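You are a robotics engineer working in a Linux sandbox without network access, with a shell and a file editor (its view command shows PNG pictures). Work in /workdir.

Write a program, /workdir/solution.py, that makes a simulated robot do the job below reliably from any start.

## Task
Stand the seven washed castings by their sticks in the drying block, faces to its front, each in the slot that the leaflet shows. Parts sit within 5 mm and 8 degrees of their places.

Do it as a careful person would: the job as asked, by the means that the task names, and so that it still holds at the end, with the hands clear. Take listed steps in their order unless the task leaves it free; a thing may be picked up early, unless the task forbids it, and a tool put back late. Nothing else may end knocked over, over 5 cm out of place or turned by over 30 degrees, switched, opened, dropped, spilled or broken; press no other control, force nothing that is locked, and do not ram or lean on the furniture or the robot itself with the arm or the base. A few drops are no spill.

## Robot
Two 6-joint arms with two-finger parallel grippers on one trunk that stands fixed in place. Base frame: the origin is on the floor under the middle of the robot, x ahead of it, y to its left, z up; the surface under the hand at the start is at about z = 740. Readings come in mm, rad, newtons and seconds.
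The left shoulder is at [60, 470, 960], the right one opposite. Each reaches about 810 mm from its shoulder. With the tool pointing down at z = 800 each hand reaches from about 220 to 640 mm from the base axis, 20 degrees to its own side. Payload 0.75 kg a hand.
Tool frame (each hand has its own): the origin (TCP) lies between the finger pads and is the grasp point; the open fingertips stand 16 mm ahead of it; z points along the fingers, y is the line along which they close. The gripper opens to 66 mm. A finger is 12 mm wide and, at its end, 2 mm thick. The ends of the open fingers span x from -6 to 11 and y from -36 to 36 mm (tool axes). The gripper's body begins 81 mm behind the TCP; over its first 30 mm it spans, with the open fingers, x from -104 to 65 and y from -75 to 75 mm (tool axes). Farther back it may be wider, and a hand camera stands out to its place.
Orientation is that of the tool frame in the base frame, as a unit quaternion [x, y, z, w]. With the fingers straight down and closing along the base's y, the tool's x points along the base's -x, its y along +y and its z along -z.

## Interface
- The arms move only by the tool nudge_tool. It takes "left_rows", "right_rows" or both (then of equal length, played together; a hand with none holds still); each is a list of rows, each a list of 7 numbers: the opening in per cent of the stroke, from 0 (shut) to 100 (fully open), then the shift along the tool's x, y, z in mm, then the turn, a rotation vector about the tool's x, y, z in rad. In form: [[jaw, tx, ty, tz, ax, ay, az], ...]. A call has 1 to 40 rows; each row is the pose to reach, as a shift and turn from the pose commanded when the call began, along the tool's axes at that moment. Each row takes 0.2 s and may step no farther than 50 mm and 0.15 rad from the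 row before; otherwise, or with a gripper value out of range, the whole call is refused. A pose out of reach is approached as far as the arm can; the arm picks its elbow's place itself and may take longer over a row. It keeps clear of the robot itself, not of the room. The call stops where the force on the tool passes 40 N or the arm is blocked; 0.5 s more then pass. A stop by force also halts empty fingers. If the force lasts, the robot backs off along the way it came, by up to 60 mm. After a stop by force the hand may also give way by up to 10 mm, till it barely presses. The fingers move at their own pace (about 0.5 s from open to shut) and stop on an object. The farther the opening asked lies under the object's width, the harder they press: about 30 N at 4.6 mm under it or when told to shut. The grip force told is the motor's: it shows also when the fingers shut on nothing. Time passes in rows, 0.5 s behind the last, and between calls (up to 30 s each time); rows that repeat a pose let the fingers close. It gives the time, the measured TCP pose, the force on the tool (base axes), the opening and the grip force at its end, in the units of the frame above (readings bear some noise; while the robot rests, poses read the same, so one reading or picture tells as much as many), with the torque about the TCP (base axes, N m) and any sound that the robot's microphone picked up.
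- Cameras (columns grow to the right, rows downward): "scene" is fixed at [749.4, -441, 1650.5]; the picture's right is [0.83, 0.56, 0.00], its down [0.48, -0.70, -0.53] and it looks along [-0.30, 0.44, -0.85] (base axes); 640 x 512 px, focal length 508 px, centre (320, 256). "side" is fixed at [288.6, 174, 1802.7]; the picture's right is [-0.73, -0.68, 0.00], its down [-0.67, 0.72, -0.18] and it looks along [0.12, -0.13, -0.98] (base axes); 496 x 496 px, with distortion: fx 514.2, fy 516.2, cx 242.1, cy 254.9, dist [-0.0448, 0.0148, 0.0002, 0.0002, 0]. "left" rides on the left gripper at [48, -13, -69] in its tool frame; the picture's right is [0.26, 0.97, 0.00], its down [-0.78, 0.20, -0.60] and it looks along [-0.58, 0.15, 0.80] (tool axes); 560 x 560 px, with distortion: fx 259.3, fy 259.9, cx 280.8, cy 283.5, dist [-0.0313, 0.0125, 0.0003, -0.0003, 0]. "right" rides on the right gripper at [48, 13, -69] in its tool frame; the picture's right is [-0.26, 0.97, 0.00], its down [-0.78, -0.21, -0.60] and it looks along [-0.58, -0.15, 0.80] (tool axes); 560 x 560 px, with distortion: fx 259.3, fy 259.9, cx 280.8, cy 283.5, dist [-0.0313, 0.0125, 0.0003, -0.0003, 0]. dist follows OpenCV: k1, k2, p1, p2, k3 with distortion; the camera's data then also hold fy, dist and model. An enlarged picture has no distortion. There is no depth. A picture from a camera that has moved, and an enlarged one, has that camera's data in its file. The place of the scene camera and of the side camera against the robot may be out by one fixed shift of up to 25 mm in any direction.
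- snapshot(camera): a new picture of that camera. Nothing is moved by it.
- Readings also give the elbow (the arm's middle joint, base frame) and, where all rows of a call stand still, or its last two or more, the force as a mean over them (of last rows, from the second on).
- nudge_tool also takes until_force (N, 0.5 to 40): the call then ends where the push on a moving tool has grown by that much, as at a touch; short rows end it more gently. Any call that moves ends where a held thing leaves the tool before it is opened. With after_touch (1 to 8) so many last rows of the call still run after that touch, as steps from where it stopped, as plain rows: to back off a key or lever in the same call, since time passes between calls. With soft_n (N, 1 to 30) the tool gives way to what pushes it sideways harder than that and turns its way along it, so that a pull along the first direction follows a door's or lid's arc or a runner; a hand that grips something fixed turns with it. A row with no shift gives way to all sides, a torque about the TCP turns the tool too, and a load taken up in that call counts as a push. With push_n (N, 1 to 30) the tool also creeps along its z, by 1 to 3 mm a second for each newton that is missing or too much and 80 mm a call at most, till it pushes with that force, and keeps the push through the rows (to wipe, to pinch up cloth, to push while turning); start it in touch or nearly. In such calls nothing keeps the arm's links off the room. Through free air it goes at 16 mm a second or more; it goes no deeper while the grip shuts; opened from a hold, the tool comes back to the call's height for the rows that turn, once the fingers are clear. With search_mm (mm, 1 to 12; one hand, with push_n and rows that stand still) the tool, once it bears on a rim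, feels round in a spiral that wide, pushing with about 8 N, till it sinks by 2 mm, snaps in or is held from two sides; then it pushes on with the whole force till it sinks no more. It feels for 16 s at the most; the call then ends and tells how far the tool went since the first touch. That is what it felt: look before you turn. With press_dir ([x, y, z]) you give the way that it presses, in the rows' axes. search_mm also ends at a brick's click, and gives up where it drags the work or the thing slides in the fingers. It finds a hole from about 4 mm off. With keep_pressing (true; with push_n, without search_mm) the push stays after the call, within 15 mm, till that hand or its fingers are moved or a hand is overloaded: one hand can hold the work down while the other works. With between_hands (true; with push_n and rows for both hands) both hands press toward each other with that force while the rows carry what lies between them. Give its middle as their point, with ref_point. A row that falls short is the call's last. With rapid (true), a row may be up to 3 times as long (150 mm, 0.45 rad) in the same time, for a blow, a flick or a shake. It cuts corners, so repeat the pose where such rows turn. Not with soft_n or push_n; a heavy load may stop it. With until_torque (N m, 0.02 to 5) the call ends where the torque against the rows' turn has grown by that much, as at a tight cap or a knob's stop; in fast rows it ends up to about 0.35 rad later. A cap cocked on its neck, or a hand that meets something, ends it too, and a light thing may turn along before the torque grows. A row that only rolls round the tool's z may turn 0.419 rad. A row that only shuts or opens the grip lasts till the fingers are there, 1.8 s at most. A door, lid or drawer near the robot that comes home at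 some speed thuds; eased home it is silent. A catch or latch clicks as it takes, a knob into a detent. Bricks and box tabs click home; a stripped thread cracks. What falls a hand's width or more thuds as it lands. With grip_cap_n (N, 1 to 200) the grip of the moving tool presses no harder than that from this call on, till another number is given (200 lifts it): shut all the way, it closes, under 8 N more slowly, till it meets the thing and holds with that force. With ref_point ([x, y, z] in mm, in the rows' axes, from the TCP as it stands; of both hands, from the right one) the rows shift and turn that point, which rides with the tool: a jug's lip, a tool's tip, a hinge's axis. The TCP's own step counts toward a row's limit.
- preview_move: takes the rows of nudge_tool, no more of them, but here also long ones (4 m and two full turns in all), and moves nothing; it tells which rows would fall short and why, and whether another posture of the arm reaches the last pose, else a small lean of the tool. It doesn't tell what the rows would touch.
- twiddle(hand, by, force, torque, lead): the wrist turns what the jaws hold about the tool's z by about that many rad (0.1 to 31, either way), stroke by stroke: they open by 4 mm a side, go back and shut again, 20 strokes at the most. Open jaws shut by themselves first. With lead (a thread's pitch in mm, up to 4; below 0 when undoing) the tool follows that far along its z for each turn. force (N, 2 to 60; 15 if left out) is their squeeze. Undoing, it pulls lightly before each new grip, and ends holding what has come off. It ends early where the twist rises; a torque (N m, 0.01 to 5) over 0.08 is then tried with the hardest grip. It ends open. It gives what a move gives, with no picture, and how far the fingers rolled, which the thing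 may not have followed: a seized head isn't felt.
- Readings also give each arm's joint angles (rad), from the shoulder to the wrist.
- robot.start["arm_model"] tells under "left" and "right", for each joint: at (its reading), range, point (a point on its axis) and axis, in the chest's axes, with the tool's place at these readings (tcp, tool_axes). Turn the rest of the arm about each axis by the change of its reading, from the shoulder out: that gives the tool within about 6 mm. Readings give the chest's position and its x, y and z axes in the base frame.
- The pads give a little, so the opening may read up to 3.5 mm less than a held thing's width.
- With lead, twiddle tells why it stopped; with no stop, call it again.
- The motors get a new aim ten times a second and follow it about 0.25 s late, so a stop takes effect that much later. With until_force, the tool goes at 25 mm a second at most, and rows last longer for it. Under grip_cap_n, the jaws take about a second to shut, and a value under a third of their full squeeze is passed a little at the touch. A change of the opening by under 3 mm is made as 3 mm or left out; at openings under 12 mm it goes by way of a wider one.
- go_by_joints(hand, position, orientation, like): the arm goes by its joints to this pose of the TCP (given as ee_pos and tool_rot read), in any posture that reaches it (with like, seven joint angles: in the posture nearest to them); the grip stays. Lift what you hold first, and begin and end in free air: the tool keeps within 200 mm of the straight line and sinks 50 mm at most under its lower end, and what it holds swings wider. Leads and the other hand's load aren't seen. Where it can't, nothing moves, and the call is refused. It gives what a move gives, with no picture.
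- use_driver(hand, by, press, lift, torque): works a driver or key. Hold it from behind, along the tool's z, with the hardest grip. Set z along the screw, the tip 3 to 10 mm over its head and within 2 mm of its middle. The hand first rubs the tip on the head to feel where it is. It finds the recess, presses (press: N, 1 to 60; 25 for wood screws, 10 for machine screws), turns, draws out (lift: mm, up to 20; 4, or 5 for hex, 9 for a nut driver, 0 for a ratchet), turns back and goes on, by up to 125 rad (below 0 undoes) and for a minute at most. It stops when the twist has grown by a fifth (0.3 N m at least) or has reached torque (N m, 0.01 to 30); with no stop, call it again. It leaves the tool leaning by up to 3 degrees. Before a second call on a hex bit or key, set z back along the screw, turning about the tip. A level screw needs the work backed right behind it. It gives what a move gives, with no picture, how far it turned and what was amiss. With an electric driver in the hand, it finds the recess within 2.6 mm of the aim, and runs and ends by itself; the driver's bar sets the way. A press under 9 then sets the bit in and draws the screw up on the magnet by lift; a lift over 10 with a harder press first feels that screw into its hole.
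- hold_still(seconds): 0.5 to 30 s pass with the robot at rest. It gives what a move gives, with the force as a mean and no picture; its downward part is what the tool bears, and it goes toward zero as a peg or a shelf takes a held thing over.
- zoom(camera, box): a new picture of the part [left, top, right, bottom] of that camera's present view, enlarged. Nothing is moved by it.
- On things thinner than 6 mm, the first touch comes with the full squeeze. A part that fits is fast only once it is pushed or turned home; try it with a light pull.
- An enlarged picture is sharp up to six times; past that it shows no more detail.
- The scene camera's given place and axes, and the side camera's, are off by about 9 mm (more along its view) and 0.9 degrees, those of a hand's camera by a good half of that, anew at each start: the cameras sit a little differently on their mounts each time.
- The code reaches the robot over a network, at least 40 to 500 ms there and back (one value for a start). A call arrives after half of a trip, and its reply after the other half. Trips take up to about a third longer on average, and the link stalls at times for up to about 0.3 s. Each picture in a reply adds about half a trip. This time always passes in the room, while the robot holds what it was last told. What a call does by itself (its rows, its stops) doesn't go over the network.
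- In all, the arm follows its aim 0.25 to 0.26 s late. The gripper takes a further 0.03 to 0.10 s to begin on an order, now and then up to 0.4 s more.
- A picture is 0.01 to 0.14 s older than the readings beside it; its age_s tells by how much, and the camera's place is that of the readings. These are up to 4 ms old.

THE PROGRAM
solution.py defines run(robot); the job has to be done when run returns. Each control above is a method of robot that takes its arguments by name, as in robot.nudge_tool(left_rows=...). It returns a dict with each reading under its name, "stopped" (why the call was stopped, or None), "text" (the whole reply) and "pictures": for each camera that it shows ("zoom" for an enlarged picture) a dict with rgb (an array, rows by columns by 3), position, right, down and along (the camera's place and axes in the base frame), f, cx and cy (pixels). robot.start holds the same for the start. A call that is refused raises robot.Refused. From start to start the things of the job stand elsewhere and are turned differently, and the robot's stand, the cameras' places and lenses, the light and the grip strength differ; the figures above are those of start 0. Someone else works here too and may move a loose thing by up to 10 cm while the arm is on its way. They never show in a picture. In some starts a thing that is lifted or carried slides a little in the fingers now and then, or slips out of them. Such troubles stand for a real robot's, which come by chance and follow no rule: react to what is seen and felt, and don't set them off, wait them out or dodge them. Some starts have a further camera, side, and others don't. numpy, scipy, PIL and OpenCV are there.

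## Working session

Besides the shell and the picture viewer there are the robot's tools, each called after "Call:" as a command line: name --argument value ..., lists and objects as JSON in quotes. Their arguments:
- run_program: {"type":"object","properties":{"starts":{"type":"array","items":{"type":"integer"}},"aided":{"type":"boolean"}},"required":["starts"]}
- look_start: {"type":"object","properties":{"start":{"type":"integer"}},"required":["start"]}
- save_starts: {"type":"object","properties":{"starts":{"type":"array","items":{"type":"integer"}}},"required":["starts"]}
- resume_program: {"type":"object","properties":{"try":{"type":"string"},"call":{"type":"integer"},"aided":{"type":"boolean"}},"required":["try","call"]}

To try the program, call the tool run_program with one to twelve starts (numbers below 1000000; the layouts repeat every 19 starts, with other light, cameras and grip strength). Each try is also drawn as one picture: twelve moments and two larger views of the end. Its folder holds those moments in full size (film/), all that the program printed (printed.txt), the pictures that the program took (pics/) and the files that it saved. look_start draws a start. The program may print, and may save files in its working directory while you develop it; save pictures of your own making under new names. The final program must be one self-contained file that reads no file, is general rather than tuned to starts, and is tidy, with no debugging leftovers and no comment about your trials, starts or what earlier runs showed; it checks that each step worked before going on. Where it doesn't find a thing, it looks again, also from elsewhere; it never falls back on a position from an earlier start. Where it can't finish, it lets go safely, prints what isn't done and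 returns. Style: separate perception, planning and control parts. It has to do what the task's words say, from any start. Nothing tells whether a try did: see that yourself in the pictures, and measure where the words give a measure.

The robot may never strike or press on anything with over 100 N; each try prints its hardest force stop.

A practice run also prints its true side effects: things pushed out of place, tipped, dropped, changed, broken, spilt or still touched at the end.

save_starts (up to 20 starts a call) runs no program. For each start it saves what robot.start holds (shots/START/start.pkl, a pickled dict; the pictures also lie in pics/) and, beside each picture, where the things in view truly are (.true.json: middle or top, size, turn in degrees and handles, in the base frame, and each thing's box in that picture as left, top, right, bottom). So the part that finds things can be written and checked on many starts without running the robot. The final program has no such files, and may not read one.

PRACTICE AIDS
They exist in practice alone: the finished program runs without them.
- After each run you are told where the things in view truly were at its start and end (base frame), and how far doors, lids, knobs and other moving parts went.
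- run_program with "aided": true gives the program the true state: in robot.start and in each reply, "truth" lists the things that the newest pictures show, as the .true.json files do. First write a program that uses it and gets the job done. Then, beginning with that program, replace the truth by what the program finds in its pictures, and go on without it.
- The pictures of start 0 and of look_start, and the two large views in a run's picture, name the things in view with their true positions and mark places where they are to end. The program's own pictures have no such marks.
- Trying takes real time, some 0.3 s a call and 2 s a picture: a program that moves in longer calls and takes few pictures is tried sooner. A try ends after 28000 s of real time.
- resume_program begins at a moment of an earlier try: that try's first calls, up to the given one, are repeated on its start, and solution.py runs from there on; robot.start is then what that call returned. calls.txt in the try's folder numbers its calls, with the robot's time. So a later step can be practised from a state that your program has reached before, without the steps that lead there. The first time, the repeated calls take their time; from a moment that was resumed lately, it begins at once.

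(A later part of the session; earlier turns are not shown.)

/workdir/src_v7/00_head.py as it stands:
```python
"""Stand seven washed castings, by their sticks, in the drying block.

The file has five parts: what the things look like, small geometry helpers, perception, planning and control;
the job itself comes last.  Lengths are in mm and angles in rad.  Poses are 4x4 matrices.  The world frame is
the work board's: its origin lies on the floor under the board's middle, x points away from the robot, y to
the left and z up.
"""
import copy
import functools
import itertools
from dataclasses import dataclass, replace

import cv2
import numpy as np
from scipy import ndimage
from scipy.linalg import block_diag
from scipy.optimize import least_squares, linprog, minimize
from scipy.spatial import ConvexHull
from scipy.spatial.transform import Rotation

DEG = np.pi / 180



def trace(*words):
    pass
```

```bash
cd /workdir && ls src && wc -l src/* && grep -n "near_enough" -A14 src/70_job.py | head -60
```

```text
00_head.py
10_things.py
20_geometry.py
30_view.py
32_edges.py
34_board.py
36_find.py
38_held.py
40_chain.py
45_room.py
50_plan.py
60_arm.py
70_job.py
    24 src/00_head.py
   102 src/10_things.py
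   249 src/20_geometry.py
   120 src/30_view.py
   161 src/32_edges.py
   137 src/34_board.py
   203 src/36_find.py
   143 src/38_held.py
   106 src/40_chain.py
    72 src/45_room.py
   211 src/50_plan.py
   291 src/60_arm.py
   393 src/70_job.py
  2212 total
147:        def near_enough():
148-            miss = apply(arm.pose(), PAD) - apply(goal, PAD)
149-            trace("pick miss", miss)
150-            return abs(miss[0]) < 3 and abs(miss[1]) < 2 and -1.2 < miss[2] < 4.5
151-
152-        arm.slide(raised(goal, 3), pace=6)
153:        if not (arm.home_in(raised(goal, 1), near_enough) and arm.bow_to(goal[2, 3], 1.2)):
154-            raise Trouble(f"the fingers don't get down to the {casting.name}'s stick")
155-        if lies_low:
156-            arm.bow(arm.pose()[2, 3] - goal[2, 3] + 5)
157-        arm.pinch()
158-        if not EDGE_GRIP[0] < arm.opening < EDGE_GRIP[1]:
159-            raise Trouble(f"the fingers missed the {casting.name}'s stick")
160-        tool = arm.pose()
161-        held = between_pads(inverse(tool) @ pose)
162-        held = fit_held(arm.look_at_stick(held), held, CLOSING_DOUBT)
163-        if held is None:
164-            raise Trouble(f"the {casting.name}'s stick isn't between the fingers")
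165-        trace("keep", "held", held)
166-        arm.load, self.scene = (casting, held), self.scene.without(casting)
167-        arm.slide(raised(tool, 18), pace=6)
--
246:        def near_enough():
247-            across = (miss() - way * miss()[2] / way[2]) @ block[:3, :3]
248-            trace("slot miss", across[:2], round(miss()[2], 1), difference(mouth, arm.pose() @ held)[3:] / DEG)
249-            return abs(across[0]) < 0.6 and abs(across[1]) < 1.1 and 1 < miss()[2] < 7
250-
251-        def on_course():
252-            return np.linalg.norm(miss()[:2]) < 5 and arm.opening > EDGE_GRIP[0]
253-
254:        arm.home_in(shifted(mouth, 4 * way / way[2]) @ inverse(held), near_enough)
255-        arm.bow(miss()[2] + 5, tip)
256-        trace("bow", behind, miss())
257-        # An arm that is held up gives way outwards and would wedge the tip: so aim inwards, and against its straying.
258-        inwards, push = 1.5 * unit(way * (-1, -1, 0) * np.sign(way[2])), 5.0
259-        shift = inwards
260-        while miss()[2] > 1.5 - SLOT_DEPTH and push < 12 and on_course():
261-            last = miss()[2]
262-            arm.press(shifted(mouth, shift + (0, 0, last - push)) @ inverse(held))
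263-            trace("sink", push, shift[:2], miss(), difference(mouth, arm.pose() @ held)[3:] / DEG)
264-            if miss()[2] < last - 2.5:
265-                shift, push = miss() * (0.3, 0.3, 0), 6.0
266-            else:
267-                shift, push = shift - miss() * (1, 1, 0) + inwards, push + 2.5
268-        arm.relax()
```

```bash
cd /workdir && cat src/00_head.py src/10_things.py src/70_job.py
```

```text
"""Stand seven washed castings, by their sticks, in the drying block.

The file's parts: what the things look like, geometry, perception, planning, control, and last the job itself.
Lengths are in mm and angles in rad.  Poses are 4x4 matrices.  The world frame is the work board's, which each arm
finds with its own camera: the origin lies on the floor under the board's middle, x points away from the robot,
y to the left and z up.
"""
import copy
import functools
import itertools
from dataclasses import dataclass, replace

import cv2
import numpy as np
from scipy import ndimage
from scipy.linalg import block_diag
from scipy.optimize import least_squares, linprog, minimize
from scipy.spatial import ConvexHull
from scipy.spatial.transform import Rotation

DEG = np.pi / 180
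trace = lambda *words: None


# ======================================================================================================
# The things
# ======================================================================================================

# The board, with its ruled mat and its rails.
TABLE_Z, BOARD_Z, RAIL_Z = 740.0, 751.0, 760.0
BOARD_HALF = np.array([115.0, 450.0])
GRID_ORIGIN, GRID_PITCH, BOLD_EVERY = np.array([15.0, 0.0]), 10.0, 5
RAIL_WIDTH = 8.0
# Each pair of rails: x of the near and of the far one, y of their right and left ends.
RAILS = ((-30.0, 52.0, 240.0, 420.0), (-100.0, -13.0, -120.0, 160.0), (-30.0, 52.0, -430.0, -250.0))

# The block.  Each slot has a dark frame around it, and a dot in its casting's colour to its left.
BLOCK_Z = 791.0
BLOCK_HALF = np.array([40.0, 180.0])
SLOT_FRAME_HALF = np.array([5.6, 9.5])
DOT_OFFSET, DOT_RADIUS = 20.0, 6.93
SLOT_DEPTH, MARK_THICKNESS = 25.0, 0.2

# A stick is bare up to STICK_CLEAN from its tip, and stained by the wash beyond.  FACE_Z is its casting's face.
STICK_HALF_WIDTH, STICK_HALF_THICK = 4.95, 1.0
STICK_CLEAN, STICK_LENGTH = 64.0, 112.0
FACE_Z = 6.5


@dataclass(frozen=True)
class Casting:
    """A casting on its stick.  Its frame: origin at the stick's tip, x up the stick, z out of the face."""
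    name: str
    colour: str
    outline: tuple
    stick_top: float
    slot: tuple
    step: int


def mirrored(points):
    return tuple((x, -y) for x, y in reversed(points))


def symmetric(half):
    return half + mirrored(half)


WALL = ((91.5, -24.4), (129.0, -24.4), (129.0, -19.5), (102.0, 23.0), (102.0, 31.6), (91.5, 31.6))
STONE_PORTAL = symmetric(((120.3, 22.0), (114.3, 22.0), (114.3, 46.3), (52.5, 46.3), (52.5, 32.3), (57.0, 33.5),
                          (70.0, 37.3), (80.0, 38.3), (88.0, 37.0), (94.0, 33.0), (99.0, 26.0), (102.5, 16.0),
                          (104.0, 5.0)))
BRICK_PORTAL = symmetric(((115.0, 51.7), (48.5, 51.7), (48.5, 28.5), (60.0, 32.5), (72.0, 34.3), (82.0, 32.5),
                          (89.0, 27.0), (94.0, 18.0), (97.4, 5.0)))
BRIDGE = symmetric(((115.0, 63.2), (50.0, 63.2), (50.0, 36.2), (85.5, 36.2), (91.5, 26.0), (95.5, 15.0), (97.3, 5.0)))

# The leaflet: step 2 fills the back row, step 3 the front row.  Slots are given in the block's frame: x to its
# back, y to the left as seen from its front.
CASTINGS = (
    Casting("left-hand stone wall", "stone", WALL, 91.5, (22.0, 135.0), 2),
    Casting("right-hand stone wall", "stone", mirrored(WALL), 91.5, (22.0, 45.0), 2),
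    Casting("left-hand brick wall", "brick", WALL, 91.5, (22.0, -45.0), 2),
    Casting("right-hand brick wall", "brick", mirrored(WALL), 91.5, (22.0, -135.0), 2),
    Casting("stone portal", "stone", STONE_PORTAL, 100.0, (-22.0, 125.0), 3),
    Casting("brick portal", "brick", BRICK_PORTAL, 97.5, (-22.0, 12.0), 3),
    Casting("bridge face", "sand", BRIDGE, 97.5, (-22.0, -118.0), 3),
)

# Brightness, red-green and yellow-blue tone against the mat (see tones), and how far each may stray.
COLOURS = {
    "stick": ((-0.2, 0.245, 0.11), (0.5, 0.06, 0.05)),
    "held stick": ((-0.9, 0.30, 0.16), (1.2, 0.13, 0.10)),
    "wash": ((-0.95, 0.21, -0.33), (0.6, 0.12, 0.12)),
    "stone": ((-0.65, 0.10, -0.11), (0.6, 0.06, 0.07)),
    "brick": ((-0.55, 0.69, 0.21), (0.7, 0.22, 0.14)),
    "sand": ((-0.3, 0.18, 0.27), (0.5, 0.08, 0.10)),
    "block": ((-0.6, 0.26, 0.165), (0.6, 0.08, 0.06)),
    "frame": ((-1.5, 0.06, 0.0), (1.0, 0.14, 0.11)),
    "stone dot": ((-0.3, 0.03, -0.05), (0.8, 0.11, 0.11)),
    "brick dot": ((-0.5, 0.62, 0.16), (0.8, 0.2, 0.15)),
    "sand dot": ((-0.2, 0.16, 0.25), (0.7, 0.08, 0.08)),
}

# A finger in the tool frame, y counted from its pad outwards: the outline that the hand's camera sees of its end,
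# and points around the rest of it.
FINGER_OUTLINE = np.array([[12.2, 9.0, -4.0], [9.2, 2.4, 10.7], [7.5, 1.1, 16.2], [-2.9, 1.0, 16.1], [-9.7, 2.8, -4.0]])
FINGER_BODY = np.vstack([FINGER_OUTLINE, [[7.5, 3.0, 16.2], [19.0, 26.0, -42.0], [19.0, 1.0, -42.0],
                                          [-25.0, 5.0, -50.0], [-25.0, 30.0, -50.0]]])
FINGER_ROOT = np.array([[x, y, z] for x, z in ((20.0, -36.0), (0.0, -40.0), (22.0, -50.0)) for y in (6.0, 45.0)])
# The fingers' widest opening, how much they fall short of a smaller one, and the point between their pads.
FULL_OPENING, JAW_LAG = 66.0, 0.55
PAD = np.array([2.0, 0.0, 9.0])

# The hand as convex pieces, each with the room that it needs.  A piece is a list of cross-sections
# (z, least x, greatest x, least y, greatest y) in the tool frame; a finger's y counts from its pad outwards.
FINGER_PIECES = ((0.5, ((16.2, -3, 7.5, 0, 3), (-4, -10, 12.2, 0, 10))),
                 (3.0, ((-4, -10, 12.2, 0, 10), (-45, -25, 20, 0, 32), (-81, -25, 22, 0, 45))))
HAND_PIECES = ((8.0, ((-81, -30, 35, -75, 75), (-111, -30, 35, -75, 75))),
               (7.0, ((-58, 36, 65, -32, 32), (-111, 30, 65, -32, 32))),
               (9.0, ((-80, -66, -60, -22, 22), (-96, -104, -25, -22, 22), (-117, -112, -25, -22, 22),
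                      (-145, -70, -25, -22, 22))),
               (10.0, ((-111, -38, 38, -38, 38), (-235, -38, 38, -38, 38))))
# The plate that the robot stands on: its front and its top, in the base frame.
STAND_X, STAND_Z = 190.0, 833.0


# ======================================================================================================
# The job
# ======================================================================================================

# The parts of a hand camera's picture that show the fingers, and the mat ahead of them.
FINGER_BOX, MAT_BOX = [120, 110, 440, 430], [130, 0, 430, 300]
# Where a hand stands (see own_side) to see its fingers, to find the board, and while it waits.
FINGER_LOOKS = ((360, 380, 970, -20), (370, 240, 950, 5), (400, 320, 980, -10), (340, 440, 960, -25))
BOARD_LOOKS = ((370, 240, 950, 5), (400, 330, 950, 5), (350, 160, 950, 0), (420, 240, 970, 15))
PARKED = (340, 400, 970, 0)
# The lines (x, z, lean) along which the hands look the board over.
SURVEY_LINES = ((-50, 940, 5), (-90, 950, 20), (-10, 970, 8))
# The openings between which the fingers hold a stick by its edges.
EDGE_GRIP = (7.0, 11.5)
# How far behind a slot's middle the tip is aimed, attempt after attempt: the camera tells its distance least well.
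SLOT_AIMS = (0.5, -1.1, 0.5, 1.9)
# How often a casting is taken, and how often the board is searched for it, before it is given up.
MOST_TURNS, MOST_SEARCHES = 12, 3


def report(trouble):
    print(f"Trouble: {trouble}")


class Job:
    """The steps of the job.  Each checks its outcome, and raises Trouble if it didn't work."""

    def __init__(self, robot):
        self.arms = [Arm(robot, side) for side in ("left", "right")]
        self.scene = Scene(None, {})
        self.survey_lines = itertools.cycle(SURVEY_LINES)
        self.stalls = dict.fromkeys(CASTINGS, 0)

    # ---- getting to know the arms and the board ----

    def prepare(self):
        """Find each camera's place on its hand, and each arm's place at the board."""
        for arm in self.arms:
            arm.jump(arm.own_side(*FINGER_LOOKS[0]))
        for arm in self.arms:
            self.find_camera(arm)
            self.find_board(arm)
            self.park(arm)

    @staticmethod
    def find_camera(arm):
        for spot in FINGER_LOOKS:
            arm.follow([arm.chain.solve(arm.own_side(*spot))], 30)
            views = []
            for opening in (44, FULL_OPENING):
                arm.set_jaws(opening)
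                views.append(View(arm.picture(FINGER_BOX), arm.told_mount))
            mount = locate_mount(views, (44 - JAW_LAG, FULL_OPENING))
            if mount is not None:
                trace("mount", mount[:3, 3])
                arm.mount = mount
                return
            trace("EVENT no mount")
        raise Trouble(f"the {arm.side} camera doesn't show the fingers")

    @staticmethod
    def find_board(arm):
        for spot in BOARD_LOOKS:
            arm.follow([arm.chain.solve(arm.own_side(*spot))], 30)
            view = arm.look(MAT_BOX)
            if arm.fix_on_mat(view):
                arm.cast = mat_colour(view)
                return
            trace("EVENT no board")
        raise Trouble(f"the {arm.side} camera doesn't show the board")

    def park(self, arm):
        goal = arm.base() @ arm.own_side(*PARKED)
        if np.linalg.norm(difference(goal, arm.pose())[:3]) > 30:
            self.go(arm, goal)

    def go(self, arm, goal, *load):
        """Go to a pose by a way on which the hand, and the pieces of its load, are clear of the things."""
        if self.scene.block is None:
            arm.slide(goal, pace=30)
            return
        pieces = hand_pieces(FULL_OPENING if arm.jaws > GRIP_OPENING else GRIP_OPENING) + list(load)
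        path = route(arm, goal, pieces, self.scene.obstacles)
        if path is None:
            raise Trouble(f"the {arm.side} arm finds no clear way")
        arm.follow(path, 30)

    def look_over(self, x, z, lean):
        """Views of the whole board, taken along a line."""
        views = []
        for arm in self.arms:
            arm.jaws = FULL_OPENING
            spots = [pointing((x, arm.sign * y, z), lean * DEG) for y in range(380, 79, -30)]
            spots = [spot for spot in spots if arm.spare_reach(spot) > 10]
            for spot in spots[:1] + spots[len(spots) // 2:][:1] + spots[-1:]:
                self.go(arm, spot)
                arm.fix_on_mat(arm.look(MAT_BOX))
                views.append(arm.look())
            self.park(arm)
        return views

    def survey(self, wanted):
        """Note where the block and the castings are.  If a wanted one doesn't show, look from elsewhere too."""
        views = []
        for line in itertools.islice(self.survey_lines, len(SURVEY_LINES)):
            views += self.look_over(*line)
            scene = find_scene(views, self.scene)
            if scene is not None:
                self.scene = scene
                trace("scene", scene.block[:2, 3], sorted(map(CASTINGS.index, scene.done)), {CASTINGS.index(c): p[:3, 3].round() for c, p in scene.poses.items() if c not in scene.done})
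                if all(casting in scene.poses for casting in wanted):
                    return
            trace("EVENT survey incomplete")
        if scene is None:
            raise Trouble("the drying block is nowhere to be seen")

    # ---- taking a casting ----

    def come_close(self, move):
        """Bring the open fingers over the stick, looking on the way.  Gives whether the move can go on as planned."""
        arm, casting = move.arm, move.casting
        pose = planned = self.scene.poses[casting]
        arm.jaws = GRIP_OPENING
        self.go(arm, backed(move.tool(pose), HOVER))
        for height in (45, 14):
            arm.slide(backed(move.tool(pose), height), pace=15)
            view = arm.look()
            arm.fix_on_mat(view)
            pose = fit_casting(arm.placed(view), casting, pose, self.scene.without(casting).lying())
            if pose is None:
                raise Trouble(f"the {casting.name} isn't where it was")
            if lies_face_down(arm.placed(view), casting, pose):
                raise Trouble(f"the {casting.name} lies face down")
            self.scene = self.scene.with_pose(casting, pose)
            if not still_fits(self.scene, move, planned):
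                trace("EVENT replan")
                arm.slide(backed(move.tool(planned), HOVER), pace=20)
                return False
        return True

    def take(self, move):
        """Pinch the stick and lift the casting.  For a stick that lies low, the fingertips touch the board first."""
        arm, casting, pose = move.arm, move.casting, self.scene.poses[move.casting]
        lies_low = grip_depth(inverse(move.tool(pose)) @ pose) > FIRM_GRIP
        goal = raised(move.tool(pose), 2 * lies_low)

        def near_enough():
            miss = apply(arm.pose(), PAD) - apply(goal, PAD)
            trace("pick miss", miss)
            return abs(miss[0]) < 3 and abs(miss[1]) < 2 and -1.2 < miss[2] < 4.5

        arm.slide(raised(goal, 3), pace=6)
        if not (arm.home_in(raised(goal, 1), near_enough) and arm.bow_to(goal[2, 3], 1.2)):
            raise Trouble(f"the fingers don't get down to the {casting.name}'s stick")
        if lies_low:
            arm.bow(arm.pose()[2, 3] - goal[2, 3] + 5)
        arm.pinch()
        if not EDGE_GRIP[0] < arm.opening < EDGE_GRIP[1]:
            raise Trouble(f"the fingers missed the {casting.name}'s stick")
        tool = arm.pose()
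        held = between_pads(inverse(tool) @ pose)
        held = fit_held(arm.look_at_stick(held), held, CLOSING_DOUBT)
        if held is None:
            raise Trouble(f"the {casting.name}'s stick isn't between the fingers")
        trace("keep", "held", held)
        arm.load, self.scene = (casting, held), self.scene.without(casting)
        arm.slide(raised(tool, 18), pace=6)
        arm.slide(way_up(self.scene, arm, tool), pace=20)

    @staticmethod
    def hold_has_lasted(arm):
        """Whether the stick lies in the fingers as before.  If it doesn't, note roughly how it lies now."""
        casting, held = arm.load
        if not arm.holds_something():
            raise Trouble(f"the {casting.name} fell")
        flipped = arm.opening < EDGE_GRIP[0]
        found = None if flipped else fit_held(arm.look_at_stick(held), held, SWING_DOUBT)
        if unmoved(held, found):
            return True
        arm.load = casting, search_held(arm.look().at(arm.mount), casting, held, flipped) if found is None else found
        trace("EVENT moved in hand", round(gripped_at(arm.load[1]) - gripped_at(held)), round((lean_of(held) - lean_of(arm.load[1])) / DEG), round(np.arcsin(-arm.load[1][1, 2]) / DEG))
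        return False

    # ---- laying it down ----

    def lay_down(self, arm, rest=None):
        """Lay the casting on the rails: at this rest if possible, else at a free one."""
        for _ in range(3):
            casting, held = arm.load
            found = way_down(self.scene, self.arms, arm, casting, held, rest)
            if found is None:
                raise Trouble(f"there is no place to lay the {casting.name} down")
            rest, tool = found
            trace("lay down", rest[:3, 3], lean_of(held) / DEG, turn_vector((inverse(rest) @ tool @ held)[:3, :3]) / DEG, tool[:3, 3])
            load = load_piece(casting, held)
            lowest = apply(arm.pose(), load.corners)[:, 2].min()
            arm.slide(raised(arm.pose(), max(0.0, RAIL_Z + 40 - lowest)), pace=15)
            self.go(arm, backed(tool, HOVER, 0.3), load)
            if self.hold_has_lasted(arm) or held_alike(held, arm.load[1]):
                break
        arm.fix_on_mat(arm.look(MAT_BOX))
        arm.slide(raised(tool, 30), pace=12)
        arm.slide(raised(tool, 3), pace=6, touching=True)
        arm.bow_to(tool[2, 3] - 0.3, 1.0)
        arm.relax()
        arm.let_go()
        self.scene = self.scene.with_pose(casting, rest)
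        finger_under_stick = abs(tool[2, 1]) > 0.3
        arm.slide(tool @ frame((0, 0, -30)) if finger_under_stick else backed(tool, 18), pace=10)
        arm.slide(backed(tool, HOVER), pace=15)

    # ---- standing it up ----

    def come_to_slot(self, arm):
        """Carry the casting to just before its slot, and find the block from there."""
        casting, held = arm.load
        for stage in SLOT_LOOKS:
            self.go(arm, standing(self.scene.block, casting, *stage) @ inverse(held), load_piece(casting, held))
            if not self.hold_has_lasted(arm):
                raise Trouble(f"the {casting.name} has moved in the fingers")
            if arm.fix_on_block(arm.look(), self.scene.block):
                return
            trace("EVENT no block at first look")
        raise Trouble("the block isn't where it was")

    def aim_at_slot(self, arm):
        """Look at the stick over its slot, and learn where the arm is.  Gives the hold as it shows now, or None."""
        casting, held = arm.load
        marks = at_height([np.add(casting.slot, (-9, -12)), np.add(dot_of(casting), (-9, 9))], BLOCK_Z)
        shaft = apply(arm.pose() @ held, [(gripped_at(held) - 8, 0, 0)])
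        view = arm.look(arm.box_around(np.vstack([apply(self.scene.block, marks), shaft])))
        found = fit_held(view.at(arm.mount), held, SWING_DOUBT)
        if not unmoved(held, found):
            raise Trouble(f"the {casting.name} has moved in the fingers")
        return found if arm.fix_on_block(view, self.scene.block) else None

    def sink(self, arm, casting, held):
        """Put the stick's tip into the slot's mouth, and the stick down.  Gives whether it went in."""
        block, tip = self.scene.block, held[:3, 3]
        behind = SLOT_AIMS[self.stalls[casting] % len(SLOT_AIMS)]
        mouth, way = standing(block, casting, 0.0, -behind), arm.shoulder_way(tip)

        def miss():
            return apply(arm.pose(), tip) - mouth[:3, 3]

        def near_enough():
            across = (miss() - way * miss()[2] / way[2]) @ block[:3, :3]
            trace("slot miss", across[:2], round(miss()[2], 1), difference(mouth, arm.pose() @ held)[3:] / DEG)
            return abs(across[0]) < 0.6 and abs(across[1]) < 1.1 and 1 < miss()[2] < 7

        def on_course():
            return np.linalg.norm(miss()[:2]) < 5 and arm.opening > EDGE_GRIP[0]

        arm.home_in(shifted(mouth, 4 * way / way[2]) @ inverse(held), near_enough)
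        arm.bow(miss()[2] + 5, tip)
        trace("bow", behind, miss())
        # An arm that is held up gives way outwards and would wedge the tip: so aim inwards, and against its straying.
        inwards, push = 1.5 * unit(way * (-1, -1, 0) * np.sign(way[2])), 5.0
        shift = inwards
        while miss()[2] > 1.5 - SLOT_DEPTH and push < 12 and on_course():
            last = miss()[2]
            arm.press(shifted(mouth, shift + (0, 0, last - push)) @ inverse(held))
            trace("sink", push, shift[:2], miss(), difference(mouth, arm.pose() @ held)[3:] / DEG)
            if miss()[2] < last - 2.5:
                shift, push = miss() * (0.3, 0.3, 0), 6.0
            else:
                shift, push = shift - miss() * (1, 1, 0) + inwards, push + 2.5
        arm.relax()
        return miss()[2] < -0.7 * SLOT_DEPTH

    def insert(self, arm):
        """Put the stick into its slot, and see that it is the slot that it went into."""
        (casting, held), block = arm.load, self.scene.block
        for _ in range(3):
            arm.slide(*(standing(block, casting, height) @ inverse(held) for height in (18, 9)), pace=8)
            seen = self.aim_at_slot(arm)
            if seen is None:
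                trace("EVENT no block at close look")
                continue
            if self.sink(arm, casting, seen):
                around = apply(standing(block, casting), [(12, -15, 0), (12, 32, 0), (50, 0, 0)])
                view = arm.look(arm.box_around(around))
                if goes_into_slot(view, block, casting, arm.pose() @ seen, gripped_at(seen) - 4):
                    return
                break
            trace("EVENT stall")
            self.stalls[casting] += 1
            arm.slide(raised(arm.pose(), BLOCK_Z + 16 - apply(arm.pose(), held[:3, 3])[2]), pace=5, touching=True)
        raise Trouble(f"the {casting.name}'s stick doesn't go into its slot")

    def stand(self, arm):
        """Stand the casting in its slot, let go, and see that it stays."""
        casting = arm.load[0]
        self.come_to_slot(arm)
        self.insert(arm)
        arm.let_go()
        self.scene = self.scene.with_standing(casting)
        arm.slide(arm.pose() @ frame((0, 0, -30)), pace=8)
        arm.jaws = 50
        arm.slide(shifted(arm.pose(), (-25, 0, 10)), pace=15)
        if not stands_in_slot(arm.look(), self.scene.block, casting):
            self.scene = replace(self.scene, done=self.scene.done - {casting})
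            raise Trouble(f"the {casting.name} doesn't seem to stand in its slot")
        arm.jaws = GRIP_OPENING

    # ---- when a step goes wrong ----

    def put_back(self, arm):
        """Take a casting to where it shows against the mat, see how it is held, and lay it down."""
        casting, held = arm.load
        any_swing = load_piece(casting, *(swung(held, angle) for angle in np.arange(0, 360, 30) * DEG))
        spots = [pointing((-70, arm.pose()[1, 3] + arm.sign * aside, 900), 15 * DEG) for aside in range(0, 400, 25)]
        self.go(arm, next((spot for spot in spots if arm.spare_reach(spot) > 20), arm.pose()), any_swing)
        self.hold_has_lasted(arm)
        self.lay_down(arm)

    def clear(self, arm):
        """Get a hand empty and out of the way."""
        for attempts_left in (3, 2, 1, 0):
            try:
                if arm.load is None or not arm.holds_something():
                    arm.let_go(max(arm.jaws, GRIP_OPENING))
                elif not attempts_left:
                    arm.set_down(BOARD_Z + 20)
                arm.draw_back()
                if arm.load is not None:
                    self.put_back(arm)
                self.park(arm)
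                return
            except MISHAPS as trouble:
                report(trouble)
        raise Trouble(f"the {arm.side} hand can't be got clear")

    # ---- the whole ----

    def carry_out(self, move):
        arm = move.arm
        trace("MOVE", CASTINGS.index(move.casting), arm.side, move.along, round(move.lean / DEG), None if move.rest is None else move.rest[:2, 3])
        for other in self.arms:
            if other is not arm:
                self.park(other)
        if self.come_close(move):
            # Only a stick that lay level is sure to be gripped square; any other is put right on the rails first.
            square = tilt_of(self.scene.poses[move.casting]) < 3 * DEG
            self.take(move)
            if self.hold_has_lasted(arm) and square and move.rest is None and can_stand(self.scene, arm, *arm.load):
                self.stand(arm)
            else:
                self.lay_down(arm, move.rest)

    def work(self):
        """Stand the castings row by row, as the leaflet has it, and at the end look them all over once more."""
        self.prepare()
        self.survey(CASTINGS)
        turns, searches = dict.fromkeys(CASTINGS, MOST_TURNS), 0
        while left := [casting for casting in CASTINGS if casting not in self.scene.done and turns[casting] > 0]:
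            due = [casting for casting in left if casting.step == left[0].step]
            move = next_move(self.scene, self.arms, due)
            if move is None and searches == MOST_SEARCHES:
                turns.update(dict.fromkeys(due, 0))
                searches = 0
            elif move is None:
                trace("EVENT no move")
                searches += 1
                self.survey(due)
            else:
                turns[move.casting] -= 1
                try:
                    self.carry_out(move)
                except MISHAPS as trouble:
                    report(trouble)
                    self.clear(move.arm)
                    self.survey(left)
            if len(self.scene.done) == len(CASTINGS):
                self.survey(CASTINGS)

    def run(self):
        """Do as much of the job as can be done, take the hands away, and tell what is left."""
        try:
            self.work()
        except MISHAPS as trouble:
            report(trouble)
        for arm in self.arms:
            try:
                self.park(arm)
            except MISHAPS as trouble:
                report(trouble)
        left = [casting.name for casting in CASTINGS if casting not in self.scene.done]
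        print(f"Not done: the {', the '.join(left)}." if left else "All seven castings stand in their slots.")


def run(robot):
    Job(robot).run()
```

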